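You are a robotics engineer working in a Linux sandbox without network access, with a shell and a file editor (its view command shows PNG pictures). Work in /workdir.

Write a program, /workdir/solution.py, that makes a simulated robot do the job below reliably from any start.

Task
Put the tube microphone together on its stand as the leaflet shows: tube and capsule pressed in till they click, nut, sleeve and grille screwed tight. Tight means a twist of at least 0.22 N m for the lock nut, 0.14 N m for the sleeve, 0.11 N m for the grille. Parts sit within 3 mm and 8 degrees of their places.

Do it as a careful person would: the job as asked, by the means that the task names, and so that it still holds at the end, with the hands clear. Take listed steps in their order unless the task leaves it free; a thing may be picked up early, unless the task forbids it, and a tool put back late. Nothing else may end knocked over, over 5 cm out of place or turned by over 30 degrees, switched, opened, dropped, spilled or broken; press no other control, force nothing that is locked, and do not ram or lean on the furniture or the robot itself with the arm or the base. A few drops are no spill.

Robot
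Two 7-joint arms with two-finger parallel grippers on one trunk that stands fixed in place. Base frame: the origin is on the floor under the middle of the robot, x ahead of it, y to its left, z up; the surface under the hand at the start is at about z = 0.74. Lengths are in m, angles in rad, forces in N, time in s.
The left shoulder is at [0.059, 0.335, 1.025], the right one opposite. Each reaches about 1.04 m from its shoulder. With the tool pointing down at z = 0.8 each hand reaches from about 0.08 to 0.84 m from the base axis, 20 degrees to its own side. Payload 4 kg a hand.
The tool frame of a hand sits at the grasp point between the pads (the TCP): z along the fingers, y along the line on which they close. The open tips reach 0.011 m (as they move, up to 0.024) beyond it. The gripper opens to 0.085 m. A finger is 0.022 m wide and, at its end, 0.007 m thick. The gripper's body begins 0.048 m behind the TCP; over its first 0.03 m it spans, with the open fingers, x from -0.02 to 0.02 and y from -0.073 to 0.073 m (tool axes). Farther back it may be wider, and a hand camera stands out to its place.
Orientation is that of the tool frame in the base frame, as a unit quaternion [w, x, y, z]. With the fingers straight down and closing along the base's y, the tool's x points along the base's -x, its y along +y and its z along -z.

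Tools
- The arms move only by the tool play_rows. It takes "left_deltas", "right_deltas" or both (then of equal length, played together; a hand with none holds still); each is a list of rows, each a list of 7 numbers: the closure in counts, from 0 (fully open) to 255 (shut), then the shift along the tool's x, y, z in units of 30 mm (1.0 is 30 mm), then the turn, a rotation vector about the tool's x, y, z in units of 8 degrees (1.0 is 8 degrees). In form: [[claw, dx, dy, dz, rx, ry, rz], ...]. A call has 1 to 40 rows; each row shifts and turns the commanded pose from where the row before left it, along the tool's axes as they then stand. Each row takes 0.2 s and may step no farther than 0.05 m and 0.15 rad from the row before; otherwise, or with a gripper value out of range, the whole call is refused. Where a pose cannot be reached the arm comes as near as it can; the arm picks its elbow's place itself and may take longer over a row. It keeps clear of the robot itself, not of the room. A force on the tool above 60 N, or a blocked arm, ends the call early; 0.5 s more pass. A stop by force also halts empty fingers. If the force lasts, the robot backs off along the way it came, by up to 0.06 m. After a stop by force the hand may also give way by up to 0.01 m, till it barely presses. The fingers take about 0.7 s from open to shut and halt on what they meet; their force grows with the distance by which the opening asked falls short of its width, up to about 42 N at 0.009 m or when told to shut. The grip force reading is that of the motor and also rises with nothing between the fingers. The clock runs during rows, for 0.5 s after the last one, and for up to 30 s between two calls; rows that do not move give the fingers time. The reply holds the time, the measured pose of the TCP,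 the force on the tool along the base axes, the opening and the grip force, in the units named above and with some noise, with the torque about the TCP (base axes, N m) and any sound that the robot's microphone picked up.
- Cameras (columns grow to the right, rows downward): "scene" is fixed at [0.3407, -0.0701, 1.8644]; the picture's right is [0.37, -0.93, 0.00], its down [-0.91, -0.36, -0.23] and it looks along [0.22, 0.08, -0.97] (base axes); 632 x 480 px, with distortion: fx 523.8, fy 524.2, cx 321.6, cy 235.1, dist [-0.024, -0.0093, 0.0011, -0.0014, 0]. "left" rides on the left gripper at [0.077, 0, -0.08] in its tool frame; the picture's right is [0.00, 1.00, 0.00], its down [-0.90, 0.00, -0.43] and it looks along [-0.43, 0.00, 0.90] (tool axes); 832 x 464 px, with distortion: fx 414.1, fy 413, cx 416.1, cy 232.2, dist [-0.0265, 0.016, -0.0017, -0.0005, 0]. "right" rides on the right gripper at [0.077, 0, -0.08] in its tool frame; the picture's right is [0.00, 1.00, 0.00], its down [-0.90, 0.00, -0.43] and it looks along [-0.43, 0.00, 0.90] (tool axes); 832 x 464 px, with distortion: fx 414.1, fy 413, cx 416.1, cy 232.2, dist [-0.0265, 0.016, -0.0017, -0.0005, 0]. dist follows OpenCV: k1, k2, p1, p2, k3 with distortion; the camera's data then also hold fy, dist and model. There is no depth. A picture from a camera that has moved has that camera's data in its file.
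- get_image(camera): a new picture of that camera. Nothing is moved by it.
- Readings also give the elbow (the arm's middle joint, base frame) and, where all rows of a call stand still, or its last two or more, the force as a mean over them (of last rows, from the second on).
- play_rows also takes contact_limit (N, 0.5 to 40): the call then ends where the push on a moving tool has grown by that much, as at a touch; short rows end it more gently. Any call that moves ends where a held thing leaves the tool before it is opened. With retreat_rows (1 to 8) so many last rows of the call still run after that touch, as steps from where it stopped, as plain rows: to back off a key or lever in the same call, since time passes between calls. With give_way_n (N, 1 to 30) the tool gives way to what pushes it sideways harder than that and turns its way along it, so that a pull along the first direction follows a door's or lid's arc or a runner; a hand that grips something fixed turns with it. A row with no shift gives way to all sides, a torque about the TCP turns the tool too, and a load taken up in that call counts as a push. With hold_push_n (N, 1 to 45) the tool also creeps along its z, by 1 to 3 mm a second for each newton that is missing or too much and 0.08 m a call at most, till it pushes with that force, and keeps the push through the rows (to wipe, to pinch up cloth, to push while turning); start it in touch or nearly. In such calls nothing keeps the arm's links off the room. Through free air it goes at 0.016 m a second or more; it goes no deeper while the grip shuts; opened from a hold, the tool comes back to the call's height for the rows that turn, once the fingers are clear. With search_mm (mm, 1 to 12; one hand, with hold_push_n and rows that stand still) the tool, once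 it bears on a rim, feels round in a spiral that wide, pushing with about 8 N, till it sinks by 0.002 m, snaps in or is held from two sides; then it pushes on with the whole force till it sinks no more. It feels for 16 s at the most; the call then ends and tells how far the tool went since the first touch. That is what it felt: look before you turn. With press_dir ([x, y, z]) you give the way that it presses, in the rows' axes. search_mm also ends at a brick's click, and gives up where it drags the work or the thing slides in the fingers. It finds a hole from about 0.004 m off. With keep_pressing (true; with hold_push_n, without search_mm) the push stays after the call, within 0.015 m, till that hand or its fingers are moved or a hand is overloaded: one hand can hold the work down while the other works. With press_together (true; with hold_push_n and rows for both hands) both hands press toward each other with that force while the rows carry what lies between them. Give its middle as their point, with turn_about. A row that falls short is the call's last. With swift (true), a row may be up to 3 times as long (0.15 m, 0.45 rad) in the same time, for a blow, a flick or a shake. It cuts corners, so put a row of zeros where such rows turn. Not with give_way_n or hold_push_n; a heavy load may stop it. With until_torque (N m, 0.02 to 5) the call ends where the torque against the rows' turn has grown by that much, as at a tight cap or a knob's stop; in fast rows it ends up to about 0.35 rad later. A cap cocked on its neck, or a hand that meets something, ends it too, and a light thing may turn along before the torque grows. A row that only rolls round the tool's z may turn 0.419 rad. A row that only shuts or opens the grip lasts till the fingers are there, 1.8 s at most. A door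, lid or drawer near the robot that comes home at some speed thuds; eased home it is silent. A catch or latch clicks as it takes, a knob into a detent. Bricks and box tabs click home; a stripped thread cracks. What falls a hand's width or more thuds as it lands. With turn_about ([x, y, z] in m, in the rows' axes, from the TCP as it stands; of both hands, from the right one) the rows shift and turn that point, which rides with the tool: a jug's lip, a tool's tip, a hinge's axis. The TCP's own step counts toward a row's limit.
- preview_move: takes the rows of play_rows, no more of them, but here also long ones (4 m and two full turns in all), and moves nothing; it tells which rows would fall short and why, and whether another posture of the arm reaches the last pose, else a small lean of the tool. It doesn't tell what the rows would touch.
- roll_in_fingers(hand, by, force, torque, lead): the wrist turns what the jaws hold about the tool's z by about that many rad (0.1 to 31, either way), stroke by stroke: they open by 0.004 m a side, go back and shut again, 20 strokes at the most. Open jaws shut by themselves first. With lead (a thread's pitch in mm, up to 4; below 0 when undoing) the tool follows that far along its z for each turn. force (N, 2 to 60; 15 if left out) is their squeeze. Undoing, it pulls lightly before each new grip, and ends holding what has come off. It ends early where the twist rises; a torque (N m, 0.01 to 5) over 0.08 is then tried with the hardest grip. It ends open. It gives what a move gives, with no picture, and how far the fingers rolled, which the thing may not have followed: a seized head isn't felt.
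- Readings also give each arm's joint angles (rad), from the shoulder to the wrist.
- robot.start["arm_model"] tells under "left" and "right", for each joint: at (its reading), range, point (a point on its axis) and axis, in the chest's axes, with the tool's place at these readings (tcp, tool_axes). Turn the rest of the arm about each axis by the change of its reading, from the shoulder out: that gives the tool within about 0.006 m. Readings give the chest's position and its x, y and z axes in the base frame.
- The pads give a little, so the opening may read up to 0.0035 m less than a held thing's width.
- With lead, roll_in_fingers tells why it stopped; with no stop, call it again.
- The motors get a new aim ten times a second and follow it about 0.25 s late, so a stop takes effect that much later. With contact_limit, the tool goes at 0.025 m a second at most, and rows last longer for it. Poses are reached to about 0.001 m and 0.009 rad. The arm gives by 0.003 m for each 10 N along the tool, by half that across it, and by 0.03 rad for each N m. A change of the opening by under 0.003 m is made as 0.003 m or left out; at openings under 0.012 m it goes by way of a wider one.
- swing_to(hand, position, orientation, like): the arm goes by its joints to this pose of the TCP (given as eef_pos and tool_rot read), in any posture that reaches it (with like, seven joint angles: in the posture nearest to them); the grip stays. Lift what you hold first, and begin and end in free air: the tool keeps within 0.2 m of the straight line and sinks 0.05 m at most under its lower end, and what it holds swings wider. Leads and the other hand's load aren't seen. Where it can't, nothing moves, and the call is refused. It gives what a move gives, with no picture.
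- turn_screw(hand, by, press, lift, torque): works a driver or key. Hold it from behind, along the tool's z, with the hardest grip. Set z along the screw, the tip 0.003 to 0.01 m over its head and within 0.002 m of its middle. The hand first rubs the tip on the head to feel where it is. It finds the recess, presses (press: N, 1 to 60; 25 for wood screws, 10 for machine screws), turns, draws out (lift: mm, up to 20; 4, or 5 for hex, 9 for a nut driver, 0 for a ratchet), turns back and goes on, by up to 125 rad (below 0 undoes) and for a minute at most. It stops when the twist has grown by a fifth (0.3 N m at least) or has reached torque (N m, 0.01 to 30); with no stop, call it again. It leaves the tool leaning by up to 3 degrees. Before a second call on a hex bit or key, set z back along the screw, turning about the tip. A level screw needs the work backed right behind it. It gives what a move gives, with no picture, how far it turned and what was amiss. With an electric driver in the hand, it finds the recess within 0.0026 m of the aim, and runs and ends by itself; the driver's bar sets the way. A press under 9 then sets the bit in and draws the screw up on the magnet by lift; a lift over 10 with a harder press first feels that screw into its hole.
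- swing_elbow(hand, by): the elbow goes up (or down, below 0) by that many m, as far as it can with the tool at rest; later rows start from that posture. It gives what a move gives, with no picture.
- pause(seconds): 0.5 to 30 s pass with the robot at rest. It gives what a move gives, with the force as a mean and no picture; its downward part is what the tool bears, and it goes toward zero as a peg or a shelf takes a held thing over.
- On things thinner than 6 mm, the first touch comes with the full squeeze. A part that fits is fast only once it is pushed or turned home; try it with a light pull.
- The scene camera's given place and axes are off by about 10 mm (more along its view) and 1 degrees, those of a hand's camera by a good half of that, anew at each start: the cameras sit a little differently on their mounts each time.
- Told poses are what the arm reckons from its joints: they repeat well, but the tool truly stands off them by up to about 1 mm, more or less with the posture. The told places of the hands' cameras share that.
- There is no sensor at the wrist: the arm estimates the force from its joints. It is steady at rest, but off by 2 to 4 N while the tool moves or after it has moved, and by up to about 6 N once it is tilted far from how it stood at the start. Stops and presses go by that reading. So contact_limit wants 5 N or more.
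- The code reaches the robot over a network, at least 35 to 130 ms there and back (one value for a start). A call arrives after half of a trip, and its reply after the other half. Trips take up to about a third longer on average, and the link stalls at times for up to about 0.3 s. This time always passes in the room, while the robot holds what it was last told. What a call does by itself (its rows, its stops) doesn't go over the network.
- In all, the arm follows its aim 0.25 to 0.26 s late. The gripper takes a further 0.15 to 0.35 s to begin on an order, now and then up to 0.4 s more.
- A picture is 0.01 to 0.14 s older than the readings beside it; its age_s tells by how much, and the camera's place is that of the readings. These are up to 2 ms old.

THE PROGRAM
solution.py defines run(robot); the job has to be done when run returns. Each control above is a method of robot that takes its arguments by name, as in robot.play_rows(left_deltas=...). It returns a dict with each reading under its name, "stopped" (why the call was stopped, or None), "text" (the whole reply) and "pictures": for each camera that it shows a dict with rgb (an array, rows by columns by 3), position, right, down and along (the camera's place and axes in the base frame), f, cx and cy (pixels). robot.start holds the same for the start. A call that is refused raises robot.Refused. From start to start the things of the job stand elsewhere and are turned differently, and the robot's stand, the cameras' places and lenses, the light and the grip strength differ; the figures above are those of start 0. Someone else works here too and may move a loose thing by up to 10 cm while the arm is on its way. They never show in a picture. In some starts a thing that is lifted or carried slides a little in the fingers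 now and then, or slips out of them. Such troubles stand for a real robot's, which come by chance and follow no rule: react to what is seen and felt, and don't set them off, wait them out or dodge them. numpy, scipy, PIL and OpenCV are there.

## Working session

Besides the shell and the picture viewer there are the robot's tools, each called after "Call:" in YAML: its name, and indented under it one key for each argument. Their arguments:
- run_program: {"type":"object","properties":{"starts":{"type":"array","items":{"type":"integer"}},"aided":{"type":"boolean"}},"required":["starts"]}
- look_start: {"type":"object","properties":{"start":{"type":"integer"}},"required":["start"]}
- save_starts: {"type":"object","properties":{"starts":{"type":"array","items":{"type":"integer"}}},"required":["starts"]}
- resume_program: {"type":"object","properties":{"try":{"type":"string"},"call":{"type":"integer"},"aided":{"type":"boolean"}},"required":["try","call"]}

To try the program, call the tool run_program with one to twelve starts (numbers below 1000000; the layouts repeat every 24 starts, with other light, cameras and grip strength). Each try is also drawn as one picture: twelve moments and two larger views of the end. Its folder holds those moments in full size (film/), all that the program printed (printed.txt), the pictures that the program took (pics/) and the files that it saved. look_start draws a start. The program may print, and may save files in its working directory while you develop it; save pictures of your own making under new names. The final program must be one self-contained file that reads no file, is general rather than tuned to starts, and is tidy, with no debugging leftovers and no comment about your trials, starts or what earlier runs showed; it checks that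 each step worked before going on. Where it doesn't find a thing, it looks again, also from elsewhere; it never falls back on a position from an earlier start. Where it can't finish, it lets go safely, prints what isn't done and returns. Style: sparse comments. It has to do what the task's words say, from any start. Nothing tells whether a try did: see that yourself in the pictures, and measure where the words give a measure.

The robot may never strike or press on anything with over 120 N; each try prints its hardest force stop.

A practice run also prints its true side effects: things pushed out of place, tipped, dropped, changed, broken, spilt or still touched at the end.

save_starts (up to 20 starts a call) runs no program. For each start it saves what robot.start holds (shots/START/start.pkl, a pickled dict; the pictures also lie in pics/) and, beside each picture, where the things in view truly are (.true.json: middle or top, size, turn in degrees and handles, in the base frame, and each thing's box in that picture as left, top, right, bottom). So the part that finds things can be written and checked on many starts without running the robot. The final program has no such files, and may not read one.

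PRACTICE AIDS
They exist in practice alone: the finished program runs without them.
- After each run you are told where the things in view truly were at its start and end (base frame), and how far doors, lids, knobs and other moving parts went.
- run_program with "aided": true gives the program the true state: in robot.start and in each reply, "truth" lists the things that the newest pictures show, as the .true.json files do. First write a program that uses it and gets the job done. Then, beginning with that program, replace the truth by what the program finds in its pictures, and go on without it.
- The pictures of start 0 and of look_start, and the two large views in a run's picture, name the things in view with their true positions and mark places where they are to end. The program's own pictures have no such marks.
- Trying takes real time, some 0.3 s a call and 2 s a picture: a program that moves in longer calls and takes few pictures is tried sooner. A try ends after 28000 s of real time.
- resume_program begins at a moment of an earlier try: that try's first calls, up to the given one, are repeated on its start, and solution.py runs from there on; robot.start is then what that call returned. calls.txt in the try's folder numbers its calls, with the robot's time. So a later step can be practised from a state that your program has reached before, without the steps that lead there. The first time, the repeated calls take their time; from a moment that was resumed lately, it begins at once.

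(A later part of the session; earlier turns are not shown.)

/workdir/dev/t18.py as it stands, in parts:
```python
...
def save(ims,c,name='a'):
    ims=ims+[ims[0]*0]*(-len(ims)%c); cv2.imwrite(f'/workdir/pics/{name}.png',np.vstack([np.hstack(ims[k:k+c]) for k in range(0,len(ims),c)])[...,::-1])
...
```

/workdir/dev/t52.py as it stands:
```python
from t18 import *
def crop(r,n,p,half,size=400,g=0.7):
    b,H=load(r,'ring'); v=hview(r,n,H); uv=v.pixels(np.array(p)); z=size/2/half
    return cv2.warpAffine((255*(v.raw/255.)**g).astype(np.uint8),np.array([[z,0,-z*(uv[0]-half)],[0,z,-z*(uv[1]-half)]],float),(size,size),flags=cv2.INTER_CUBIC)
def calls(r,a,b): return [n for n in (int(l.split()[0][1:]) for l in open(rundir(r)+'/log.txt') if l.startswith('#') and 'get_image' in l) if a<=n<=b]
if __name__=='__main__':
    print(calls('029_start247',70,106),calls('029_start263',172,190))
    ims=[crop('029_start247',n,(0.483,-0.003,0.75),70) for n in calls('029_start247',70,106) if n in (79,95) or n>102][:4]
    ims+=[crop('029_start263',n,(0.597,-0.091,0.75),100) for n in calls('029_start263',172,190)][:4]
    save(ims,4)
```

```bash
cd /workdir; cat src/50_plan.py
```

```text
# ---------------------------------------------------------------- the bench and what the hands can do on it

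class Part:
    """How a part is gripped and where it belongs on the base (mm).

    lows: how high over its foot the pads may begin; bite: how far the tips pass its axis;
    sinks: how far it goes into or over the part below; proud: how high it may still stand once it is in.
    """

    def __init__(self, radius, length, lows, bite, x, seat, sinks, proud):
        self.radius, self.length, self.lows, self.bite = radius * MM, length * MM, np.array(lows) * MM, bite * MM
        self.seat, self.sinks, self.proud = frame((x * MM, 0, seat * MM)), sinks * MM, proud * MM
        self.middle, self.squat = Z * self.length / 2, length <= 2 * radius
        self.lying = frame(Z * self.radius) @ spin(Y, -90 * DEG) @ frame(-self.middle)
        self.flipped = frame(Z * self.length) @ spin(X, np.pi)

    def tool(self, lean, low, bite):
        """The tool's pose in the part's frame; at no lean it points down the part's axis."""
        height = low + bite * abs(np.cos(lean)) + 11 * MM * abs(np.sin(lean))
        return frame(Z * height) @ spin(Y, lean) @ frame(axes=DOWN) @ frame(Z * (bite - fingertip(2 * self.radius)))


PARTS = {
    "ring": Part(14, 10, [2.6], 8, 0, 26, 8, 4),
    "mount": Part(26.5, 25, [12.5], 8, 0, 36, 20, 3.5),
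    "nut": Part(14, 18, [3], 9, POST, 48, 8, 10),
    "body": Part(23, 46, [24], 10, 0, 40, 21, 4),
    "tube": Part(10.5, 57, [22, 14, 28], 9, 0, 79.5, 7, 4),
    "sleeve": Part(23, 86, [38, 50, 22], 16, 0, 78, 57, 5.8),
    "capsule": Part(12, 29, [9.5], 9, 0, 158, 6, 3.7),
    "grille": Part(23, 58, [8, 17], 16, 0, 156, 31, 5.8),
    "filter": Part(6, 212, [80, 66], 12, SOCKET, 17, 22, 19),
}
KEYED = {"mount": (0,), "filter": (0, np.pi)}
BEARERS = {"body": "mount", "tube": "body", "sleeve": "body", "capsule": "sleeve", "grille": "sleeve"}
STAND_OFF, RISE, FILTER_FOOT = 0.08, 0.04, 4 * MM


class Bench:
    """Where the things are: loose ones in the room's frame, fitted ones on the base."""

    def __init__(self):
        self.poses, self.fitted, self.missing = {}, {}, set(SHAPES)

    def note(self, name, pose):
        self.poses[name] = pose
        self.missing.discard(name)

    def shape(self, name):
        if name != "base":
            return SHAPES[name]
        rig = Shape().join(SHAPES["base"], np.eye(4))
        for part, seat in self.fitted.items():
            rig.join(SHAPES[part], seat)
        return rig

    def pose(self, name):
        return self.poses["base"] @ self.fitted[name] if name in self.fitted else self.poses[name]

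    def seat(self, name):
        aside = self.fitted[BEARERS[name]][:3, 3] * (1, 1, 0) if BEARERS.get(name) in self.fitted else 0
        return self.poses["base"] @ shifted(PARTS[name].seat, aside)

    def names(self, without):
        return [name for name in [*self.poses, *self.fitted] if name not in without]

    def hulls(self, *without):
        return sum((SHAPES[name].hull.at(self.pose(name)) for name in self.names(without)), Solids())

    def screens(self, *without):
        without = {*without, *self.missing}
        without |= set(self.fitted) if "base" in without else set()
        return sum((SHAPES[name].solids.at(self.pose(name)) for name in self.names(without)), Solids())

    def free_spots(self, name, near):
        """A few roomy places on the table within easy reach."""
        points = table_points(0.03, TABLE)
        points = points[(np.abs(points[:, :2] - (0.5, 0.07)) < (0.15, 0.4)).all(1)]
        room = self.hulls(name).distance(points + 0.02 * Z) - PARTS[name].length / 2
        worth, spots = np.minimum(room, 0.08) - 0.06 * norm(points - near), []
        for _ in range(3):
            spots.append(points[worth.argmax()])
            worth[norm(points - spots[-1]) < 0.1] = -1
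        return spots


def stands(pose):
    return abs(pose[2, 2]) > 0.95


def level(pose):
    """The same pose turned about its axis so that, if it lies, its x axis points up."""
    if stands(pose):
        return pose
    side = unit(np.cross(pose[:3, 2], Z))
    return frame(pose[:3, 3], np.array([np.cross(side, pose[:3, 2]), side, pose[:3, 2]]).T)


def backed(tools, by):
    return tools @ frame(-Z * by)


def raised(tools, by):
    return frame(Z * by) @ tools


def spins(angles):
    return np.array([spin(Z, angle) for angle in angles])


def clearance(paths, width, solids, floor=TABLE):
    """For each path of tool poses, the least gap of the gripper to the solids; negative if it meets the floor."""
    balls = gripper_balls(width)
    points = spread_over(paths, balls)
    gap, live = np.full(len(paths), -1.0), (points[..., 2] - balls[:, 3]).min((1, 2)) > floor
    if live.any():
        margins = np.where(np.arange(len(balls)) < 24, 0, 2 * MM)
        gap[live] = (solids.distance(points[live]) - balls[:, 3] - margins).min((1, 2))
    return gap


def crowding(gap):
    return np.where(gap > 0.5 * MM, 3 * np.maximum(1 - gap / (10 * MM), 0) ** 2, np.inf)


class Grasp:
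    """A way to hold a part: the tool's pose in its frame, the width between the pads and how it is liked."""

    def __init__(self, tool, width, cost, key):
        self.tool, self.width, self.cost, self.key = tool, width, cost, key


class Move:
    """A tool pose with the opening and the posture in which to go for it."""

    def __init__(self, cost, tool, opening, posture):
        self.cost, self.tool, self.opening, self.posture = cost, tool, opening, posture


class Plan:
    def __init__(self, cost=np.inf, hand=None, grasp=None, pick=None, place=None):
        self.cost, self.hand, self.grasp, self.pick, self.place = cost, hand, grasp, pick, place


def cheapest(options):
    return min(options, key=lambda option: option.cost, default=Plan())


def side_grasps(name, pose):
    """Grasps on the round wall of a part as it rests."""
    part, grasps = PARTS[name], []
    flipped = stands(pose) and pose[2, 2] < 0
    if flipped:
        leans = (45, 60)
    elif stands(pose):
        leans = (75, 85, 60) if name == "filter" else (0, 10, 20, 35, 50, 70)
    else:
        leans = (45, 60, 30, 90, 120, 135) if name in ("ring", "nut", "body") else (75, 90, 60, 45, 105, 120, 135)
    for lean, k, shallow in itertools.product({*leans, *(-a for a in leans)}, range(len(part.lows)), (0, 1)):
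        sin, cos = abs(np.sin(lean * DEG)), abs(np.cos(lean * DEG))
        bite = 5.5 * MM if shallow else part.bite
        if (flipped or not stands(pose)) and not (name == "filter" and shallow):
            bite = min(bite, (part.radius - 2 * MM - 11 * MM * cos) / sin)
        if bite > 3 * MM and not (shallow and bite < 5 * MM):
            tool = part.tool(lean * DEG, part.lows[k], bite)
            cost = 0.8 * abs(abs(lean) - leans[0]) * DEG + 0.4 * k + 0.8 * shallow
            if lean < -40:  # the camera would hang below the hand, and see little of the seat
                cost += 2 if name == "filter" else 0.7
            grasps.append(Grasp(part.flipped @ tool if flipped else tool, 2 * part.radius, cost, (lean, k)))
    return sorted(grasps, key=lambda grasp: grasp.cost)


def end_grasps(name, pose):
    """Grasps on both ends of a lying part, for one that lies too close beside something."""
    part = PARTS[name]
    if stands(pose) or part.length > OPEN - 0.015:
        return []
    across = frame(part.middle) @ spin(Y, 90 * DEG)
    return [Grasp(across @ frame((0, aside * MM, 0), DOWN) @ spin(Z, side * 90 * DEG) @ frame(Z * (bite - fingertip(part.length))),
                  part.length, 1.5 + abs(aside) / 8 + k, ("ends", side))
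            for k, bite in enumerate((min(part.radius - 3 * MM, 9 * MM), 4 * MM))
            for aside, side in itertools.product((0, 3.5, -3.5, 7, -7), (1, -1))]


def rated(hand, paths, cost, solids):
    """Adds the arm's cost to that of the paths; also gives the postures to start them in."""
    postures, live = np.zeros((len(paths), 7)), np.isfinite(cost)
    cost = cost.copy()
    if live.any():
        arm, postures[live] = hand.rate(paths[live], solids)
        cost[live] += arm
    return cost, postures


def rate_reaches(tools, local, name, width, others, gaps):
    """Rates tool poses as places to shut or open the fingers on a part, coming or going along the tool's z."""
    sweeps, own = (np.stack([backed(poses, by) for by in (0, 0.012, 0.03, 0.055, STAND_OFF)], 1) for poses in (tools, local))
    shut = crowding(clearance(np.stack([raised(tools, by) for by in (0, 0.025, 0.05)], 1), width, others) + 2 * MM)
    live = np.isfinite(shut)
    openings = np.minimum(width + np.array(gaps) * MM, OPEN)
    costs = np.full((len(gaps), len(tools)), np.inf)
    for k, opening in enumerate(openings if live.any() else ()):
        gap = np.minimum(clearance(sweeps[live], opening, others),
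                         clearance(own[live], opening, SHAPES[name].hull, -np.inf) + 3 * MM)
        costs[k, live] = crowding(gap) + 0.5 * (1 - gaps[k] / max(gaps)) ** 2
    return np.maximum(costs.min(0), shut), openings[costs.argmin(0)]


def rate_picks(hand, bench, name, grasp, turns):
    """A Move for each turn about the part's axis from which it may be picked up."""
    pose, others = level(bench.poses[name]), bench.hulls(name) + ROOM
    local = spins(turns) @ grasp.tool
    tools = pose @ local
    cost, openings = rate_reaches(tools, local, name, grasp.width, others, (24, 14, 8))
    cost += 0 if stands(pose) else 2.5 * np.abs(dot(tools[:, :3, 2], pose[:3, 1]))
    paths = np.stack([backed(tools, STAND_OFF), backed(tools, STAND_OFF / 2), tools, raised(tools, 0.05)], 1)
    cost, postures = rated(hand, paths, cost, others)
    return [Move(*row) for row in zip(cost, tools, openings, postures)]


def rate_places(hand, bench, name, grasp, targets, turns, rise):
    """A Move for each target and each turn about the part's axis with which it may be lowered there."""
    others = bench.hulls(name) + ROOM
    local = np.tile(spins(turns) @ grasp.tool, (len(targets), 1, 1))
    tools = np.repeat(targets, len(turns), 0) @ local
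    cost, openings = rate_reaches(tools, local, name, grasp.width, others, (14, 8))
    paths = np.stack([raised(tools, rise), raised(tools, rise / 2), tools, backed(tools, 0.05)], 1)
    live = np.isfinite(cost)
    cost[live] += crowding(clearance(paths[live, :2], grasp.width, others) + 4 * MM)
    cost, postures = rated(hand, paths, cost, others)
    return [Move(*row) for row in zip(cost, tools, openings, postures)]


ROUND = np.arange(24) * 15 * DEG


def plan_transfer(hands, bench, name, dislike):
    """The best way to bring a part from where it rests to its seat."""
    best, turns = Plan(), np.arange(144) * 2.5 * DEG if name == "filter" else ROUND
    for grasp, hand in itertools.product(side_grasps(name, bench.poses[name]), hands):
        cost = grasp.cost + dislike[hand.side, grasp.key]
        if cost + 0.7 > best.cost:
            continue
        picks = rate_picks(hand, bench, name, grasp, turns)
        if cost + cheapest(picks).cost >= best.cost:
            continue
        places = rate_places(hand, bench, name, grasp, [bench.seat(name)], turns, PARTS[name].sinks + RISE)
        if name in KEYED:
            pairs = [(pick, places[(k + round(angle / turns[1])) % len(turns)])
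                     for k, pick in enumerate(picks) for angle in KEYED[name]]
        else:
            pairs = [(cheapest(picks), cheapest(places))]
        best = cheapest([best] + [Plan(cost + a.cost + b.cost, hand, grasp, a, b) for a, b in pairs])
    return best


def rate_lays(hand, bench, name, grasp, near):
    """The best Move that stands or lays a held part on a free spot of the table, or the filter in its holder."""
    part, moves = PARTS[name], []
    if name == "filter" and "holder" in bench.poses:
        moves += rate_places(hand, bench, name, grasp, [raised(bench.poses["holder"], FILTER_FOOT)], KEYED[name], 0.05)
    for rest, usual, possible in ((np.eye(4), part.squat, part.radius > 0.013), (part.lying, not part.squat, name != "mount")):
        targets = [frame(spot) @ turned @ rest for spot in bench.free_spots(name, near) for turned in spins(ROUND[::3])]
        for move in rate_places(hand, bench, name, grasp, np.array(targets), (0, np.pi), 0.05) if possible else ():
            move.cost += not usual
            moves.append(move)
    return cheapest(moves)


def plan_shift(hands, bench, name, dislike):
    """The best way to take a part out of an awkward place and put it down where it is easy to grip."""
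    pose, best = bench.poses[name], Plan()
    turns = ROUND if stands(pose) else np.r_[-6:7, 18:31] * 7.5 * DEG
    grasps = [] if stands(pose) and name == "filter" else side_grasps(name, pose) + end_grasps(name, pose)
    plans = [Plan(0.3 * grasp.cost + dislike[hand.side, grasp.key], hand, grasp,
                  cheapest(rate_picks(hand, bench, name, grasp, turns))) for grasp in grasps for hand in hands]
    for plan in sorted(plans, key=lambda plan: plan.cost + plan.pick.cost):
        if plan.cost + plan.pick.cost + 0.5 >= best.cost:
            break
        plan.cost += plan.pick.cost + rate_lays(plan.hand, bench, name, plan.grasp, pose[:3, 3]).cost
        best = cheapest([best, plan])
    return best


def plan_push(hands, bench, name):
    """How to push on the top of a seated part with the shut fingers."""
    top, others, plans = raised(bench.seat(name), PARTS[name].length), bench.hulls(name) + ROOM, []
    for lean, hand in itertools.product((0, 12, -12, 25, -25), hands):
        local = spins(ROUND) @ spin(Y, lean * DEG) @ backed(frame(axes=DOWN), fingertip(0))
        paths = np.stack([raised(top @ local, by) for by in (0.05, 0.025, 0)], 1)
        cost, postures = rated(hand, paths, crowding(clearance(paths, 0, others)), others)
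        k = cost.argmin()
        plans.append(Plan(cost[k] + 0.04 * abs(lean), hand, None, Move(cost[k], paths[k, -1], 0, postures[k])))
    return cheapest(plans)


def plan_strokes(hands, bench, name, low, bite):
    """How to turn a part on its seat clockwise: the plan's pick is where a stroke begins, its place how far it goes."""
    part, others, step = PARTS[name], bench.hulls(name) + ROOM, 10 * DEG
    best = Plan()
    for lean, hand in itertools.product((0, 8, -8, 16, -16, 25, -25, 35, -35, 50, -50), hands):
        if 0.8 + 0.03 * abs(lean) > best.cost:
            break
        local = spins(-np.arange(36) * step) @ part.tool(lean * DEG, low, bite)
        tools = bench.seat(name) @ local
        crowd, _ = rate_reaches(tools, local, name, 2 * part.radius, others, (12,))
        q = hand.chain.inverse(np.stack([tools, raised(tools, 0.01), backed(tools, 0.05)], 1))
        cost = hand.chain.strain(q).max(1) + crowd[:, None]
        q, backed_off, live = q[:, 0], q[:, 2], np.isfinite(cost)
        cost[live] += np.where(hand.arm_gap(hand.chain.forward(q[live])[1], others) > 0.03, 0, np.inf)
        smooth = np.nan_to_num(np.abs(np.roll(q, -1, 0) - q), nan=9).max(2) < 0.45
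        worst = cost
        for count in range(1, 29 if lean == 0 else 15):
            worst = np.maximum(np.where(np.roll(smooth, 1 - count, 0), worst, np.inf), np.roll(cost, -count, 0))
            k, branch = np.unravel_index(worst.argmin(), worst.shape)
            total = worst[k, branch] + 3 / (count * step) + 0.03 * abs(lean)
            if total < best.cost:
                start = Move(total, tools[k], 2 * part.radius + 0.012, backed_off[k, branch])
                best = Plan(total, hand, Grasp(local[k], 2 * part.radius, 0, lean), start, count * step)
    return best


def rate_looks(hand, bench, point, distance, tilts, without):
    """Moves that point the hand's camera at a point."""
    tools = []
    for tilt, way in [(t * DEG, w) for t in tilts for w in (ROUND[::2] if t else [0])]:
        tipped = turn(np.array([np.cos(way), np.sin(way), 0]) * tilt)
        tools += [frame(point, tipped @ turn(Z * roll) @ DOWN) @ frame(-Z * distance) @ inv(CAMERA) for roll in ROUND[::2]]
    tools, solids = np.array(tools), bench.hulls() + ROOM
    cost = crowding(clearance(tools[:, None], OPEN, solids, TABLE + 0.055) / 3 - 5 * MM)
    screens = bench.screens(*without)
    around = point + 0.015 * np.array([X, Y, -X, -Y, Z])
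    cost += [2 * screens.hide(around, (tool @ CAMERA)[:3, 3]).mean() if np.isfinite(c) else 0 for tool, c in zip(tools, cost)]
    cost, postures = rated(hand, tools[:, None], cost, solids)
    return [Move(c, tool, OPEN, q) for c, tool, q in zip(cost, tools, postures) if np.isfinite(c)]
```

```bash
cd /workdir/dev; cat > t60.py <<'E'
from t52 import *
r='032_start251'
print(calls(r,278,350))
ims=[crop(r,n,(0.637,-0.02,0.765),130,330) for n in (280,288,290,297,301,305,309,311,313,337,340,350)]
save(ims,4)
E
python3 t60.py
```

```text
[278, 280, 288, 290, 292, 297, 301, 305, 307, 309, 311, 313, 317, 319, 321, 323, 326, 330, 332, 334, 337, 340, 347, 350]
```

View /workdir/pics/a.png

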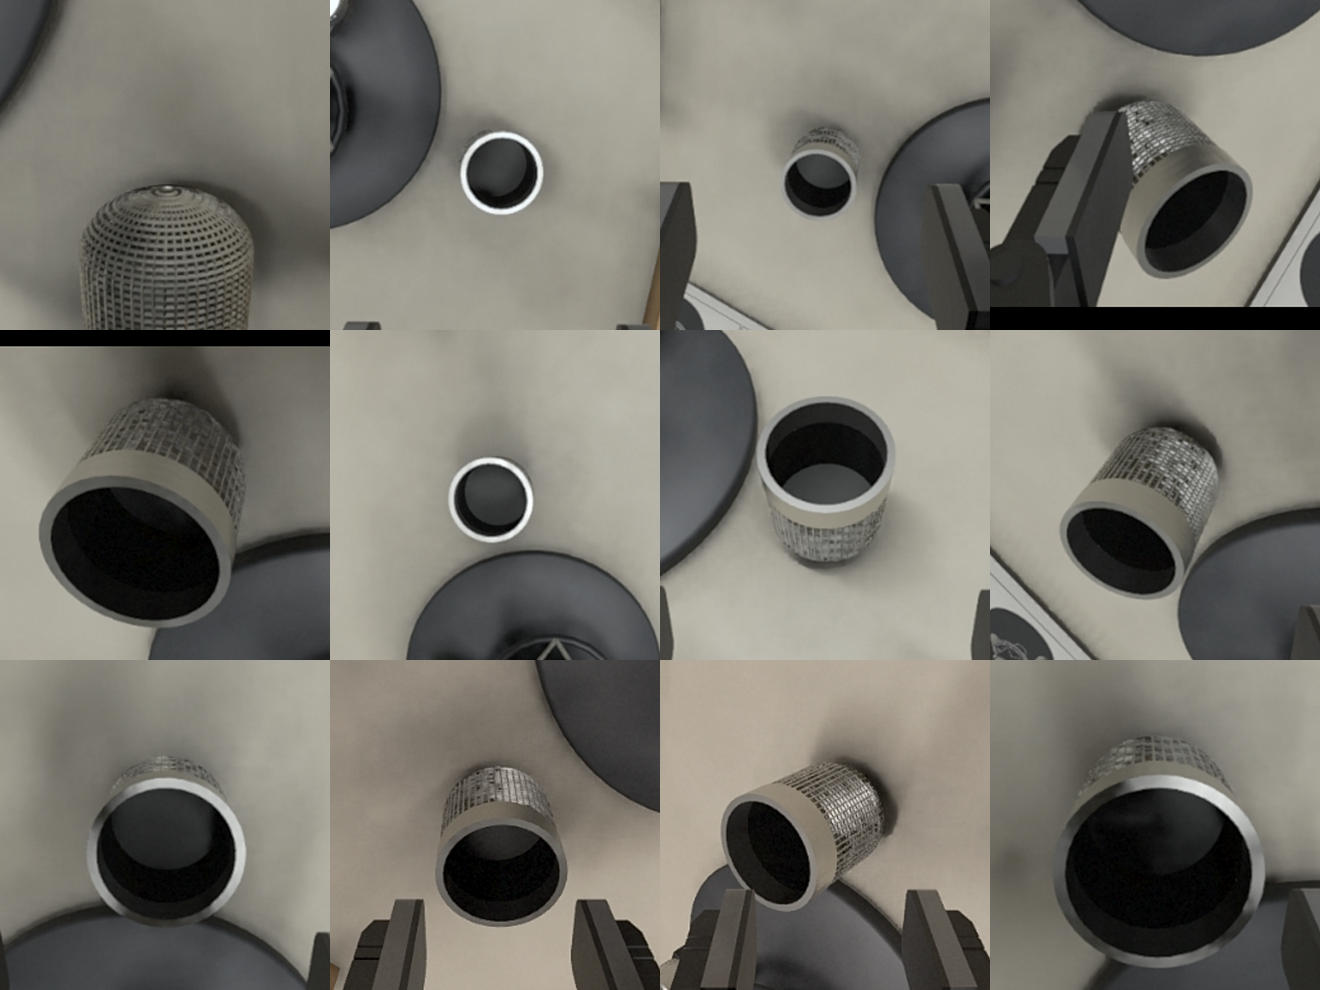

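```bash
cd /workdir; awk '/== grille/{f=1} f' runs/032_start257/log.txt | grep -v swing_to | cut -c1-200 | head -64
```

```text
  == grille real 859s
  plan grille 0.8 left (75, 0) direct open 70 0s
#292 play_rows 1 rows claw 45 sum [0. 0. 0. 0. 0. 0.] t=868.4 pos=[0.4743, 0.1583, 1.0025] F=[1.5, -1.5, -0.3] T=[0.07, 0.25, 0.24] w=0.0703 g=0.1
#294 get_image left
  hunt grille [ 437.9 -115.9  763. ] z=[-0.918 -0.396  0.   ] hx=24.4 sup 0.53 col 0.97
  spot grille [ 438.1 -115.8  762.7] z=[-0.919 -0.395  0.   ] hx=41.0 moved [1.7 0.8 0. ] 0.2 sup 0.54 col 0.97 [0.54, 0.11]
  plan grille 0.1 left (75, 0) direct open 70 0s
#295 play_rows 3 rows claw 45 sum [-0.06 -0.    1.35 -0.01  0.   -0.02] contact_limit=10 t=884.6 pos=[0.4073, -0.13, 0.808] F=[1.5, 1.0, 3.0] T=[-0.13, 0.5, 0.43] w=0.0703 g=0.1
#296 get_image left
  spot grille [ 438.6 -115.5  762.8] z=[-0.918 -0.396 -0.   ] hx=-163.4 moved [0.5 0.2 0.1] 0.1 sup 0.46 col 0.86 [0.46]
#297 play_rows 5 rows claw 45 sum [-0.02 -0.    1.33 -0.    0.   -0.01] contact_limit=8 t=887.0 pos=[0.4168, -0.1254, 0.7693] F=[1.9, 0.4, 1.2] T=[-0.01, 0.23, 0.07] w=0.0703 g=0.1
#298 play_rows 1 rows claw 45 sum [0. 0. 0. 0. 0. 0.] contact_limit=10 t=887.7 pos=[0.4167, -0.1258, 0.7698] F=[1.9, 0.4, 1.1] T=[-0.01, 0.23, 0.06] w=0.0703 g=0.0
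#299 play_rows 1 rows claw 153 sum [0. 0. 0. 0. 0. 0.] t=889.1 pos=[0.4168, -0.1259, 0.7702] F=[1.8, 0.5, 1.7] T=[-0.02, 0.24, 0.07] w=0.0456 g=43.8
#300 play_rows 7 rows claw 153 sum [-0.43  0.   -1.62  0.   -0.   -0.01] contact_limit=30 t=891.7 pos=[0.4168, -0.1259, 0.8199] F=[2.5, 0.5, -0.3] T=[-0.13, 0.28, 0.35] w=0.0456 g=43.4
#301 get_image left
  held grille slid [ 1.9 -0.  -1. ] turned [-0.   0.4 -0. ] sup [0.44 0.4 ]
  RECOVER the left arm was stopped: stopped (left hand): the held thing left the tool; the commanded pose is now the measured one
#303 play_rows 1 rows claw 93 sum [0. 0. 0. 0. 0. 0.] t=895.6 pos=[0.4281, -0.0057, 0.8613] F=[0.8, -0.2, 0.6] T=[-0.03, -0.01, -0.05] w=0.0543 g=0.0
#304 play_rows 1 rows claw 92 sum [0. 0. 0. 0. 0. 0.] t=896.4 pos=[0.4282, -0.0057, 0.8613] F=[0.8, -0.1, 0.6] T=[-0.03, -0.01, -0.06] w=0.0543 g=0.1
#305 play_rows 3 rows claw 92 sum [-0.   -0.   -1.67  0.    0.    0.  ] contact_limit=15 t=898.9 pos=[0.4345, -0.0044, 0.9108] F=[0.6, 0.1, -1.1] T=[0.16, 0.3, 0.2] w=0.0543 g=0.1
#306 pause seconds=0.5 t=900.0
  == grille real 881s
#308 get_image left
#310 get_image left
  hunt grille [453.4 -22.3 763. ] z=[-0.986 -0.165 -0.   ] hx=-173.1 sup 0.12 col 0.51 NO
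#312 get_image left
#314 get_image left
#317 get_image left
#321 get_image right
#323 get_image right
#325 get_image right
  hunt grille [443.4  -6.6 763. ] z=[-0.726 -0.687  0.   ] hx=40.9 sup 0.20 col 0.59
#328 get_image left
#330 get_image left
#332 get_image left
#336 get_image right
#338 get_image right
#340 get_image right
  hunt grille [434.5  -0.5 763. ] z=[-0.404 -0.915 -0.   ] hx=-116.7 sup 0.14 col 0.51
#343 get_image left
#345 get_image left
#347 get_image left
#351 get_image right
#353 get_image right
#355 get_image right
  hunt grille [449.3 -48.6 763. ] z=[-0.785  0.619 -0.   ] hx=171.8 sup 0.16 col 0.54
#357 get_image right
#360 get_image right
  hunt grille [455.6 -19.4 762.9] z=[-0.965 -0.262 -0.   ] hx=-164.1 sup 0.09 col 0.68 NO
  plan grille 1.0 left (75, 0) direct open 70 0s
#361 play_rows 1 rows claw 45 sum [0. 0. 0. 0. 0. 0.] t=1050.3 pos=[0.2707, 0.5192, 1.1011] F=[1.3, -0.5, 1.5] T=[0.05, 0.12, 0.14] w=0.0703 g=0.1
#366 get_image left
  hunt grille [449.9  -8.3 763. ] z=[-0.815 -0.58  -0.   ] hx=-159.4 sup 0.18 col 0.75
  spot grille [449.6  -8.7 762.9] z=[-0.819 -0.573  0.   ] hx=35.7 moved [ 6.2 -2.1 -0. ] 8.5 sup 0.18 col 0.76 [0.18, 0.13]
  plan grille 0.1 left (75, 0) direct open 70 0s
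#367 play_rows 3 rows claw 45 sum [-0.11 -0.    1.36  0.27  0.    1.02] contact_limit=10 t=1072.0 pos=[0.4216, -0.029, 0.8084] F=[1.1, -0.7, 2.8] T=[0.13, 0.33, 0.28] w=0.0703 g=0.1
#368 get_image left
  spot grille [451.6  -9.2 763. ] z=[-0.842 -0.54   0.   ] hx=34.2 moved [ 1.9 -0.5  0. ] 2.3 sup 0.15 col 0.87 [0.15]
#369 play_rows 5 rows claw 45 sum [-0.04 -0.01  1.34  0.07  0.    0.28] contact_limit=8 t=1074.4 pos=[0.4317, -0.0225, 0.7698] F=[1.1, 0.0, 2.2] T=[-0.08, 0.02, 0.08] w=0.0703 g=0.1
#370 play_rows 1 rows claw 153 sum [0. 0. 0. 0. 0. 0.] t=1075.8 pos=[0.4322, -0.0228, 0.7702] F=[0.6, 0.3, 1.4] T=[0.12, 0.15, 0.34] w=0.0445 g=39.7
#371 play_rows 7 rows claw 153 sum [-0.45  0.   -1.61 -0.01 -0.03  0.01] contact_limit=30 t=1078.4 pos=[0.4323, -0.0226, 0.8199] F=[1.3, 0.4, -0.1] T=[0.07, 0.22, -0.11] w=0.0445 g=39.3
#372 get_image left
  held grille slid [0.3 0.  0.1] turned [ 0. -0.  0.] sup [0.16 0.11]
#376 get_image left
```

```bash
cd /workdir; cat src/30_vision.py
```

```text
# ---------------------------------------------------------------- seeing

def lookup(image, uv):
    uv = np.asarray(uv, np.float32)
    flat = uv.reshape(-1, 2)
    padded = np.zeros(((len(flat) // 1000 + 1) * 1000, 2), np.float32)
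    padded[:len(flat)] = flat
    values = cv2.remap(image, padded.reshape(-1, 1000, 2), None, cv2.INTER_LINEAR)
    return values.reshape(len(padded), -1)[:len(flat)].reshape(uv.shape[:-1] + image.shape[2:])


def blur(image, sigma):
    return cv2.GaussianBlur(image, (0, 0), sigma)


def gradients(image):
    gx, gy = (cv2.Sobel(image, cv2.CV_32F, k, 1 - k, scale=1 / 8) for k in (1, 0))
    return (gx * gx).mean(2), (gy * gy).mean(2), (gx * gy).mean(2)


def doubled(normal):
    return np.c_[normal[:, 0] ** 2 - normal[:, 1] ** 2, 2 * normal[:, 0] * normal[:, 1]]


def ramp(value, low, high):
    return np.clip((value - low) / (high - low), 0, 1)


def paints(rgb, table):
    """How much each pixel looks like each of the colours, going by its ratio to the table's."""
    ratio = np.log((rgb + 4) / (table + 4))
    light, red, yellow = ratio.mean(2), ratio[..., 0] - ratio[..., 1], ratio[..., 1] - ratio[..., 2]
    plain = ramp(np.abs(red), 0.2, 0.12) * ramp(yellow, 0.3, 0.15)
    cool, glare = ramp(red + 2 * yellow, -0.06, -0.13), ramp(light, 0.3, 0.45)
    maps = {
        BLACK: plain * ramp(light, -0.45, -0.7),
        GREY: plain * np.maximum(ramp(light, -0.35, -0.6), cool) * ramp(light, -1.7, -1.3),
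        BRASS: np.maximum(ramp(yellow, 0.25, 0.45) * ramp(red, 0.45, 0.3), glare * 0.7),
        TEAL: ramp(red, -0.15, -0.28),
        RED: ramp(red, 0.3, 0.45),
        WOOD: ramp(np.abs(red - 0.21), 0.12, 0.07) * ramp(np.abs(yellow - 0.22), 0.16, 0.1) * ramp(light, -1, -0.7),
        PALE: np.maximum(plain * cool * ramp(light, -0.9, -0.6), glare),
    }
    maps[MIRROR], maps[BARE] = maps[PALE], 1 - maps[PALE]
    return [(255 * maps[colour]).astype(np.uint8) for colour in sorted(maps)]


class View:
    """A picture with its camera's pose and maps of its sharp edges and its colours."""

    def __init__(self, picture, mount=np.eye(4), blockers=Solids(), table=None):
        axes = np.array([picture["right"], picture["down"], picture["along"]]).T
        self.told = frame(picture["position"], turn(turn_of(axes)))
        self.tool, self.mount, self.blockers, self.table = self.told @ inv(CAMERA), mount, blockers, table
        self.focal = np.array([picture["f"], picture.get("fy", picture["f"])])
        self.centre = np.array([picture["cx"], picture["cy"]])
        self.lens = np.array(picture.get("dist", np.zeros(5)), float)
        self.rgb = blur(picture["rgb"].astype(np.float32), 0.7)
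        self.size = np.array(self.rgb.shape[1::-1])
        xx, yy, xy = gradients(self.rgb)
        broad = gradients(blur(self.rgb, 2.5))
        self.noise = max(float(np.median(np.sqrt(xx + yy))), 0.3)
        sharp = np.maximum(np.sqrt(xx + yy) - np.sqrt(broad[0] + broad[1]), 0)
        self.edgy = sharp ** 2 / (sharp ** 2 + (2 * self.noise + 0.6) ** 2)
        # Edge directions as doubled angles, so that light-dark and dark-light count alike.
        self.field = np.dstack([xx - yy, 2 * xy]) * (self.edgy / (xx + yy + 1e-6))[..., None]
        self.sigma, self.soft, self.paints = None, None, None

    @property
    def pose(self):
        return self.told @ self.mount

    def soft_field(self, sigma):
        if sigma != self.sigma:
            soft = blur(self.field, sigma) * np.hypot(1, sigma / 1.2).astype(np.float32)
            self.sigma, self.soft = sigma, soft / np.maximum(np.hypot(soft[..., :1], soft[..., 1:]), 1)
        return self.soft

    def table_colour(self):
        points = table_points(0.02, TABLE)
        return np.median(lookup(self.rgb, self.pixels(points[self.visible(points, Solids(), Solids())])), 0)

    def looks_like(self, colour, points):
        self.paints = self.paints or paints(self.rgb, self.table)
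        return lookup(self.paints[colour], self.pixels(points)) / np.float32(255)

    def pixels(self, points):
        q = apply(inv(self.pose), points)
        a, b = (q[..., k] / np.maximum(q[..., 2], 1e-3) for k in (0, 1))
        k1, k2, p1, p2 = self.lens[:4]
        rr = np.minimum(a * a + b * b, 2)
        gain = 1 + k1 * rr + k2 * rr * rr
        return np.stack([a * gain + 2 * p1 * a * b + p2 * (rr + 2 * a * a),
                         b * gain + p1 * (rr + 2 * b * b) + 2 * p2 * a * b], -1) * self.focal + self.centre

    def inside(self, uv, border=4):
        return ((uv > border) & (uv < self.size - border)).all(-1)

    def visible(self, points, own, others, margin=-0.2 * MM):
        eye = self.pose[:3, 3]
        keep = np.flatnonzero(self.inside(self.pixels(points)))
        for solids, grow in ((own, -0.4 * MM), (self.blockers, 1.0 * MM), (others, margin)):
            keep = keep[~solids.hide(points[keep], eye, grow)]
        return keep

    def outline(self, shape, pose, others=Solids()):
        """Visible edge points of a shape: place, pixel, normal in the picture and pixels moved per metre."""
        eye = apply(inv(pose), self.pose[:3, 3])
        sight = unit(shape.edges[:, :3] - eye)
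        across = np.cross(shape.edges[:, 3:], sight)
        grazed = np.abs((unit(shape.skin[:, :3] - eye) * shape.skin[:, 3:]).sum(1)) < 0.055
        rows = np.vstack([np.c_[shape.edges[:, :3], unit(across)][norm(across) > 0.15], shape.skin[grazed]])
        points = apply(pose, rows[:, :3])
        keep = self.visible(points, shape.solids.at(pose), others)
        keep = keep[np.argsort(keep * 0.618 % 1)]
        uv, cell = self.pixels(points[keep]), max(shape.step * MM * self.focal[0] / norm(eye), 1.5)
        once = np.unique(np.round(uv / cell) @ (1, 4096), return_index=True)[1]  # edges that coincide count once
        keep, uv = keep[once], uv[once]
        points, normal = points[keep], rows[keep, 3:] @ pose[:3, :3].T
        slope = np.stack([self.pixels(points + 1e-5 * axis) - uv for axis in (X, Y, Z)], 1) / 1e-5
        run = np.einsum("ni,nik->nk", np.cross(normal, points - self.pose[:3, 3]), slope)
        return points, uv, unit(run[:, ::-1] * [1, -1]), slope

    def nearest_edges(self, uv, normal, reach):
        """Signed distance in pixels to the likeliest edge along each normal, and how much it counts."""
        steps = np.arange(-np.ceil(reach * 2) - 3, np.ceil(reach * 2) + 4) / 2
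        line = uv[:, None] + steps[:, None] * normal[:, None]
        side = normal[:, None, ::-1] * [1, -1]
        profile = sum(lookup(self.rgb, line + k * side) for k in (-1, 0, 1)) / 3
        rise = np.sqrt(((profile[:, 2:] - profile[:, :-2]) ** 2).mean(2))
        before, here, after = rise[:, :-2], rise[:, 1:-1], rise[:, 2:]
        where = steps[2:-2] + 0.25 * (before - after) / np.minimum(before - 2 * here + after, -1e-6)
        agree = np.maximum((lookup(self.field, line[:, 2:-2]) * doubled(normal)[:, None]).sum(2), 0) ** 2
        agree *= (here >= before) & (here > after)
        best = (agree * np.sqrt(here) * np.exp(-(steps[2:-2] / reach) ** 2)).argmax(1)
        rows = np.arange(len(uv))
        return np.clip(where[rows, best], -reach - 1, reach + 1), agree[rows, best]


def edge_terms(view, shape, pose, others, reach):
    """Edge misfits of a shape in a view, their weights, the points, and how a point's shift changes its misfit."""
    points, uv, normal, slope = view.outline(shape, pose, others)
    misfit, weight = view.nearest_edges(uv, normal, reach)
    weight = weight / (1 + (misfit / (0.6 * reach)) ** 2) ** 2
    return misfit, weight, points, np.einsum("nik,nk->ni", slope, normal)


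def levers(points, pull, about):
    """Change of each misfit for a shift along, and a turn about, the axes of a frame."""
    return np.c_[pull @ about[:3, :3], np.cross(points - about[:3, 3], pull) @ about[:3, :3]]


def refine(shape, pose, views, spread, about=None, others=Solids(), reaches=(3, 2, 2, 1.5, 1.5)):
    """Fits a pose to the edges. spread tells how far it may be off along and about the axes of a frame."""
    about = frame(pose[:3, 3]) if about is None else about
    spread = np.asarray(spread, float)
    first, step, support = inv(about) @ pose, np.zeros(6), 0.0
    for reach in reaches:
        terms = [edge_terms(view, shape, pose, others, reach) for view in views]
        misfit, weight, points, pull = (np.concatenate(column) for column in zip(*terms))
        lever = levers(points, pull, about @ frame(step[:3] * spread[:3])) * spread
        step += np.linalg.solve((lever.T * weight) @ lever + np.eye(6), (lever.T * weight) @ misfit - step)
        pose = about @ nudge(step * spread) @ first
        support = weight.sum() / (len(weight) + 10) / shape.contrast
    return pose, support


def grid(reach, step, axes=(X, Y)):
    line = np.arange(-round(reach / step), round(reach / step) + 1) * step
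    return np.array(list(itertools.product(line, repeat=len(axes)))) @ np.array(axes)


def sample(count, most):
    """At most so many evenly spread indices, and how many each stands for."""
    return np.linspace(0, count - 1, min(most, count)).astype(int), max(count / most, 1)


def edge_scores(view, shape, pose, shifts, others, sigma, most=160):
    """For each shift of the pose, how well the picture's edges agree with the shape's, summed; and their count."""
    points, _, normal, _ = view.outline(shape, pose, others)
    pick, share = sample(len(points), most)
    found = lookup(view.soft_field(sigma), view.pixels(points[pick] + shifts[:, None]))
    return np.einsum("snk,nk->s", found, doubled(normal[pick])) * share, len(points)


def peaks(shape, poses, views, shifts, others=Solids(), sigma=1.5, most=160, count=3):
    """The best few of the poses with their shifts, each some way from the others, and their scores."""
    scores = []
    for pose in poses:
        sums, counts = zip(*(edge_scores(view, shape, pose, shifts, others, sigma, most) for view in views))
        scores.append(sum(sums) / (sum(counts) + 10))
    scores, found = np.array(scores), []
    marks = shape.edges[sample(len(shape.edges), 8)[0], :3]
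    marks = np.array([apply(pose, marks) for pose in poses])[:, None] + shifts[:, None]
    while len(found) < count and scores.max() > -1:
        k, j = np.unravel_index(scores.argmax(), scores.shape)
        found.append((shifted(poses[k], shifts[j]), scores[k, j]))
        scores[norm(marks - marks[k, j]).max(-1) < 2.1 * MM] = -1
    return found


def seek(*arguments, **options):
    return peaks(*arguments, **options, count=1)[0]


def turned_about(pose, point, angles):
    return [frame(point) @ spin(Z, angle) @ frame(-point) @ pose for angle in angles]


def calibrate(views, base):
    """How a hand's camera truly sits, from its views of the open fingers and of the stand base.

    Also gives the base's pose, and how well it fits in all the views and in the last.
    """
    shape, fingers = SHAPES["base"], pads(OPEN)
    views, bare = ([copy.copy(view) for view in views] for _ in range(2))
    for view in bare:
        view.blockers = Solids()
    shifts = grid(28 * MM, 2 * MM, (Z,))[:, None] + grid(16 * MM, MM)
    scores = np.zeros(shifts.shape[:2])
    for view, (k, layer) in itertools.product(bare, enumerate(shifts)):
        trial = view, fingers, view.tool, -layer @ view.pose[:3, :3].T, Solids()
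        scores[k] += edge_scores(*trial, 3)[0] * colour_scores(*trial)[0]
    mount = views[0].mount @ frame(shifts.reshape(-1, 3)[scores.argmax()])
    spread = np.r_[0.02, 0.02, 0.001, 2e-4, 2e-4, 0.2, 0.008, 0.008, 0.008, 0.012, 0.012, 0.012]
    for k, reach in enumerate((8, 5, 0, 8, 6, 4, 3, 2, 2, 1.5, 1.5)):
        for view in views + bare:
            view.mount = mount
        if not reach:
            base = seek(shape, [base], views, grid(0.036, 0.002), sigma=4)[0]
            middle = apply(base, X * DISC * MM)
            base = seek(shape, turned_about(base, middle, np.arange(120) * 3 * DEG), views, grid(0.002, 0.002),
                        sigma=3, most=600)[0]
            continue
        normal = np.eye(12)
        right = np.r_[0, 0, TABLE - base[2, 3], np.cross(base[:3, 2], Z)[:2], 0, -mount[:3, 3], -turn_of(mount[:3, :3])]
        right, supports = right / spread, []
        for view, thing, pose in [(v, fingers, v.tool) for v in bare] + [(v, shape, base) for v in views if k > 1]:
            misfit, weight, points, pull = edge_terms(view, thing, pose, Solids(), reach)
            if thing is shape:
                supports.append((weight.sum(), len(weight) + 3))
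            else:
                weight = weight / len(views)
            lever = np.c_[levers(points, pull, frame(base[:3, 3])) * (thing is shape), -levers(points, pull, view.pose)]
            lever *= spread
            normal, right = normal + (lever.T * weight) @ lever, right + (lever.T * weight) @ misfit
        step = np.linalg.solve(normal, right) * spread
        base, mount = frame(base[:3, 3] + step[:3], turn(step[3:6]) @ base[:3, :3]), mount @ nudge(step[6:])
    agreeing, count = np.transpose(supports)
    return mount, base, agreeing.sum() / count.sum(), agreeing[-1] / count[-1]
```

```bash
cd /workdir/dev; cat > t60.py <<'E'
from t52 import *
r='032_start257'
print(calls(r,300,500))
ims=[crop(r,n,(0.445,-0.015,0.765),110,330) for n in (308,310,323,357,360,366,368,372)]
save(ims,4)
E
python3 t60.py; cd ..;  awk '/== grille/{f=1} f' runs/032_start257/log.txt | grep -v swing_to | cut -c1-200 | sed -n '65,200p' | grep -vE "^#.*get_image" | cut -c1-190 | head -60
```

```text
[301, 308, 310, 312, 314, 317, 321, 323, 325, 328, 330, 332, 336, 338, 340, 343, 345, 347, 351, 353, 355, 357, 360, 366, 368, 372, 376, 378, 380, 383, 388, 390, 392, 399, 404, 407, 409, 416, 424, 431, 433, 437, 440, 442, 444, 447, 452, 454, 456, 463, 468, 470, 472, 475, 484, 491, 493]
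  held grille slid [ 2.7 -0.1 -4.6] turned [-0.   2.7 -0. ] sup [0.15 0.12]
  base moved [ 0.9  0.8 -0.1] 0.0 sup [0.3  0.34 0.1 ] [-0.5  0.3 79. ] 
  held grille slid [ 0.  -0.  -0.1] turned [-0. -0. -0.] sup [0.13 0.15]
  base moved [0. 0. 0.] 0.0 sup [0.15 0.29 0.  ] [-0.5  0.3 79. ] 
#379 play_rows 3 rows claw 153 sum [-0.89  0.    0.29  0.    0.    0.  ] contact_limit=10 t=1090.4 pos=[0.4761, 0.1604, 0.9602] F=[3.0, -2.1, -1.3] T=[0.24, 0.4, -0.35] w=0.0441 g=38.4
  held grille slid [-0.   0.   0.1] turned [-0. -0.  0.] sup [0.13 0.14]
  base moved [0. 0. 0.] 0.0 sup [0.14 0.27 0.  ] [-0.5  0.3 79. ] 
#381 play_rows 1 rows claw 153 sum [-0.28 -0.    0.09 -0.    0.   -0.  ] contact_limit=10 t=1092.0 pos=[0.4762, 0.1607, 0.9515] F=[3.0, 0.2, 0.1] T=[0.23, 0.07, -0.11] w=0.0441 g=38.7
#382 play_rows 27 rows claw 153 sum [-1.27  0.    0.41  0.    0.    0.  ] contact_limit=6 t=1094.3 pos=[0.4765, 0.1606, 0.9453] F=[3.0, -1.1, -0.9] T=[0.16, 0.28, -0.4] w=0.0441 g=38.3 | ["s
  lowered grille 27.9
  held grille slid [ 0.  -0.  -0.1] turned [0. 0. 0.] sup [0.13 0.15]
#384 play_rows 23 rows claw 153 sum [-1.07  0.02  0.36 -0.01 -0.01  0.  ] contact_limit=9 t=1096.1 pos=[0.4764, 0.1605, 0.9453] F=[2.8, -1.6, -0.1] T=[0.22, 0.24, -0.26] w=0.0441 g=38.3 | ["
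  lowered grille 28.0
#385 play_rows 3 rows claw 153 sum [0. 0. 0. 0. 0. 0.] hold_push_n=9 press_dir=[-0.952, 0.0, 0.307] search_mm=4 t=1113.2 pos=[0.4751, 0.162, 0.9439] F=[3.2, 0.6, 5.2] T=[-0.01, 0.27, -0.2] w
#386 play_rows 3 rows claw 153 sum [ 1.43 -0.05 -0.41 -0.03 -0.01 -0.01] contact_limit=10 t=1115.6 pos=[0.475, 0.1593, 0.9855] F=[2.0, -0.7, -4.0] T=[-0.43, 0.54, -0.23] w=0.0441 g=38.6
  held grille slid [0. 0. 0.] turned [-0.  0. -0.] sup [0.2  0.15]
  base moved [-0.7  0.1 -0. ] 0.0 sup [0.3  0.33 0.16] [-0.5  0.3 79. ] 
  held grille slid [-3.4 -0.1 -7.6] turned [  0.  -21.2  -0. ] sup [0.14 0.22]
  base moved [0. 0. 0.] 0.0 sup [0.22 0.3  0.  ] [-0.5  0.3 79. ] 
#391 play_rows 4 rows claw 153 sum [-0.85  0.    0.16  0.    2.65 -0.  ] contact_limit=10 t=1122.4 pos=[0.4754, 0.1603, 0.9629] F=[3.5, -0.5, -1.4] T=[0.24, 0.35, -0.21] w=0.0441 g=38.3
  held grille slid [ 0.4 -0.  -4.5] turned [  0.  -11.9  -0. ] sup [0.2  0.13]
  base moved [0. 0. 0.] 0.0 sup [0.13 0.3  0.  ] [-0.5  0.3 79. ] 
#393 play_rows 3 rows claw 153 sum [-0.29  0.   -0.04  0.    1.48  0.  ] contact_limit=10 t=1124.2 pos=[0.4757, 0.1607, 0.9541] F=[2.1, -0.6, 1.4] T=[0.23, -0.07, 0.06] w=0.0441 g=38.1
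#394 play_rows 1 rows claw 153 sum [-0.01  0.01  0.01  0.    0.    0.  ] contact_limit=10 t=1125.0 pos=[0.4754, 0.1603, 0.9542] F=[1.8, -0.6, 1.3] T=[0.15, 0.02, 0.13] w=0.0441 g=37.9
#395 play_rows 1 rows claw 153 sum [-0.01  0.    0.    0.    0.    0.  ] contact_limit=10 t=1125.7 pos=[0.4754, 0.1603, 0.9542] F=[1.8, -0.7, 1.2] T=[0.15, 0.02, 0.14] w=0.0441 g=38.0
#396 play_rows 1 rows claw 153 sum [-0.01  0.    0.    0.    0.    0.  ] contact_limit=10 t=1126.6 pos=[0.4747, 0.1598, 0.9543] F=[2.1, -0.7, 1.4] T=[0.14, 0.0, 0.06] w=0.0441 g=37.6
#397 play_rows 1 rows claw 153 sum [-0.01 -0.   -0.01  0.    0.    0.  ] contact_limit=10 t=1127.3 pos=[0.4749, 0.1603, 0.9541] F=[1.6, -0.8, 2.6] T=[0.09, 0.15, 0.15] w=0.0441 g=38.4
#398 play_rows 26 rows claw 153 sum [-1.24 -0.01 -0.35  0.    0.    0.  ] contact_limit=6 t=1128.7 pos=[0.4752, 0.1602, 0.9541] F=[2.3, -1.1, 0.0] T=[0.28, 0.06, 0.08] w=0.0441 g=37.8 | ["st
  lowered grille 34.7
  held grille slid [ 0.3 -0.   0.1] turned [ 0.  0. -0.] sup [0.08 0.12]
#400 play_rows 28 rows claw 153 sum [-1.32  0.01 -0.35  0.01 -0.04 -0.04] contact_limit=9 t=1130.5 pos=[0.4752, 0.1598, 0.9541] F=[1.5, -2.2, -0.6] T=[0.24, 0.14, 0.13] w=0.0441 g=37.9 | ["s
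  lowered grille 35.0
#401 play_rows 3 rows claw 153 sum [0. 0. 0. 0. 0. 0.] hold_push_n=9 press_dir=[-0.965, 0.005, -0.262] search_mm=4 t=1147.7 pos=[0.4745, 0.1587, 0.954] F=[2.7, -0.5, 5.4] T=[0.22, 0.22, -0.3
#402 play_rows 2 rows claw 153 sum [ 1.18 -0.01  0.27 -0.02 -0.02 -0.04] contact_limit=10 t=1149.7 pos=[0.4747, 0.1598, 0.9875] F=[1.6, -2.4, -3.9] T=[-0.17, 0.12, -0.15] w=0.0441 g=38.5
  held grille slid [-0.3  0.  -0.1] turned [-0.  0.  0.] sup [0.19 0.24]
  base moved [-0.3 -0.8  0. ] 0.0 sup [0.46 0.5  0.18] [-0.6  0.3 79. ] 
#406 play_rows 6 rows claw 153 sum [-0.39 -1.25  1.42 -0.    3.7   0.06] contact_limit=10 t=1156.7 pos=[0.4744, 0.1588, 0.9899] F=[0.5, -0.7, -1.7] T=[0.08, 0.34, 0.22] w=0.0441 g=38.2
  held grille slid [ 0.3 -0.   0.1] turned [ 0. -0. -0.] sup [0.08 0.1 ]
  base moved [0. 0. 0.] 0.0 sup [0.1  0.46 0.  ] [-0.6  0.3 79. ] 
#408 play_rows 3 rows claw 153 sum [-0.91  0.   -0.25 -0.    0.    0.  ] contact_limit=10 t=1158.9 pos=[0.4745, 0.1594, 0.9623] F=[1.6, -1.5, 0.0] T=[0.29, 0.12, 0.0] w=0.0441 g=38.4
  held grille slid [  5.2   0.  -11.7] turned [ -0.  -18.6   0. ] sup [0.14 0.16]
  base moved [0. 0. 0.] 0.0 sup [0.16 0.46 0.  ] [-0.6  0.3 79. ] 
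#410 play_rows 4 rows claw 153 sum [-0.33 -0.    0.08  0.    2.32  0.  ] contact_limit=10 t=1160.8 pos=[0.4748, 0.1552, 0.9561] F=[1.0, -2.5, -1.4] T=[-0.06, 0.23, 0.24] w=0.0441 g=38.6 | ['
#411 play_rows 1 rows claw 153 sum [-0.04  0.02  0.01  0.    0.    0.  ] contact_limit=10 t=1161.5 pos=[0.4739, 0.1553, 0.956] F=[0.7, -1.9, -0.8] T=[0.16, 0.08, 0.31] w=0.0441 g=38.3 | ['th
#412 play_rows 1 rows claw 153 sum [-0.04  0.01  0.01  0.    0.    0.  ] contact_limit=10 t=1162.3 pos=[0.4741, 0.1545, 0.9554] F=[1.1, -1.6, -1.1] T=[0.07, -0.02, 0.24] w=0.0441 g=38.5 | ['
#413 play_rows 1 rows claw 153 sum [-0.03  0.01  0.    0.    0.    0.  ] contact_limit=10 t=1163.0 pos=[0.4738, 0.1544, 0.9552] F=[1.4, -1.8, -1.2] T=[0.1, 0.02, 0.3] w=0.0441 g=38.2 | ['the
#414 play_rows 1 rows claw 153 sum [-0.02  0.01  0.    0.    0.    0.  ] contact_limit=10 t=1163.8 pos=[0.4737, 0.1544, 0.9551] F=[1.4, -1.8, -1.1] T=[0.11, 0.02, 0.29] w=0.0441 g=37.9 | ['t
#415 play_rows 25 rows claw 153 sum [-0.99 -0.04 -0.75  0.    0.    0.  ] contact_limit=6 t=1165.6 pos=[0.4731, 0.1554, 0.9544] F=[0.5, -2.2, -0.8] T=[0.26, 0.31, 0.3] w=0.0441 g=37.9 | ['th
  lowered grille 34.6
  held grille slid [-0.2 -0.1  0.2] turned [ 0. -0. -0.] sup [0.2  0.19]
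#417 play_rows 28 rows claw 153 sum [-1.16  0.   -0.69  0.07  0.09 -0.15] contact_limit=9 t=1168.3 pos=[0.4729, 0.1556, 0.9538] F=[0.3, -1.8, -1.6] T=[0.04, 0.16, 0.46] w=0.0441 g=38.4 | ['t
  lowered grille 33.9
#418 play_rows 3 rows claw 153 sum [0. 0. 0. 0. 0. 0.] hold_push_n=9 press_dir=[-0.84, 0.032, -0.542] search_mm=4 t=1170.5 pos=[0.4727, 0.1567, 0.9535] F=[1.6, -1.2, 0.2] T=[0.19, 0.17, 0.24
#419 play_rows 2 rows claw 153 sum [ 0.99 -0.08  0.75  0.19  0.12 -0.27] contact_limit=10 t=1172.5 pos=[0.4732, 0.1538, 0.9898] F=[1.9, -1.6, -2.8] T=[-0.11, 0.11, 0.18] w=0.0441 g=38.4 | ['
  RECOVER it does not go onto its seat
#420 play_rows 2 rows claw 153 sum [ 0.82 -0.    0.54  0.01 -0.01 -0.01] contact_limit=15 t=1174.3 pos=[0.4735, 0.1538, 1.0192] F=[1.9, -0.8, -2.4] T=[0.09, 0.05, 0.2] w=0.0441 g=38.3 | ['ha
  held grille slid [-0.   0.1 -0.4] turned [-0.  0.  0.] sup [0.22 0.17]
#425 play_rows 38 rows claw 153 sum [ 0.5  -0.    1.84  0.    0.03 -0.02] contact_limit=6 t=1189.0 pos=[0.6344, 0.2828, 0.7705] F=[0.3, 0.2, 2.8] T=[-0.27, 0.16, 0.26] w=0.0441 g=38.5 | ['ha
  lowered grille 1.7
#426 play_rows 1 rows claw 75 sum [0. 0. 0. 0. 0. 0.] t=1190.1 pos=[0.6344, 0.2828, 0.7705] F=[0.3, 0.1, 2.4] T=[-0.26, 0.15, 0.25] w=0.06 g=0.1 | ['hardest press of base, trunk or arm so fa
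```

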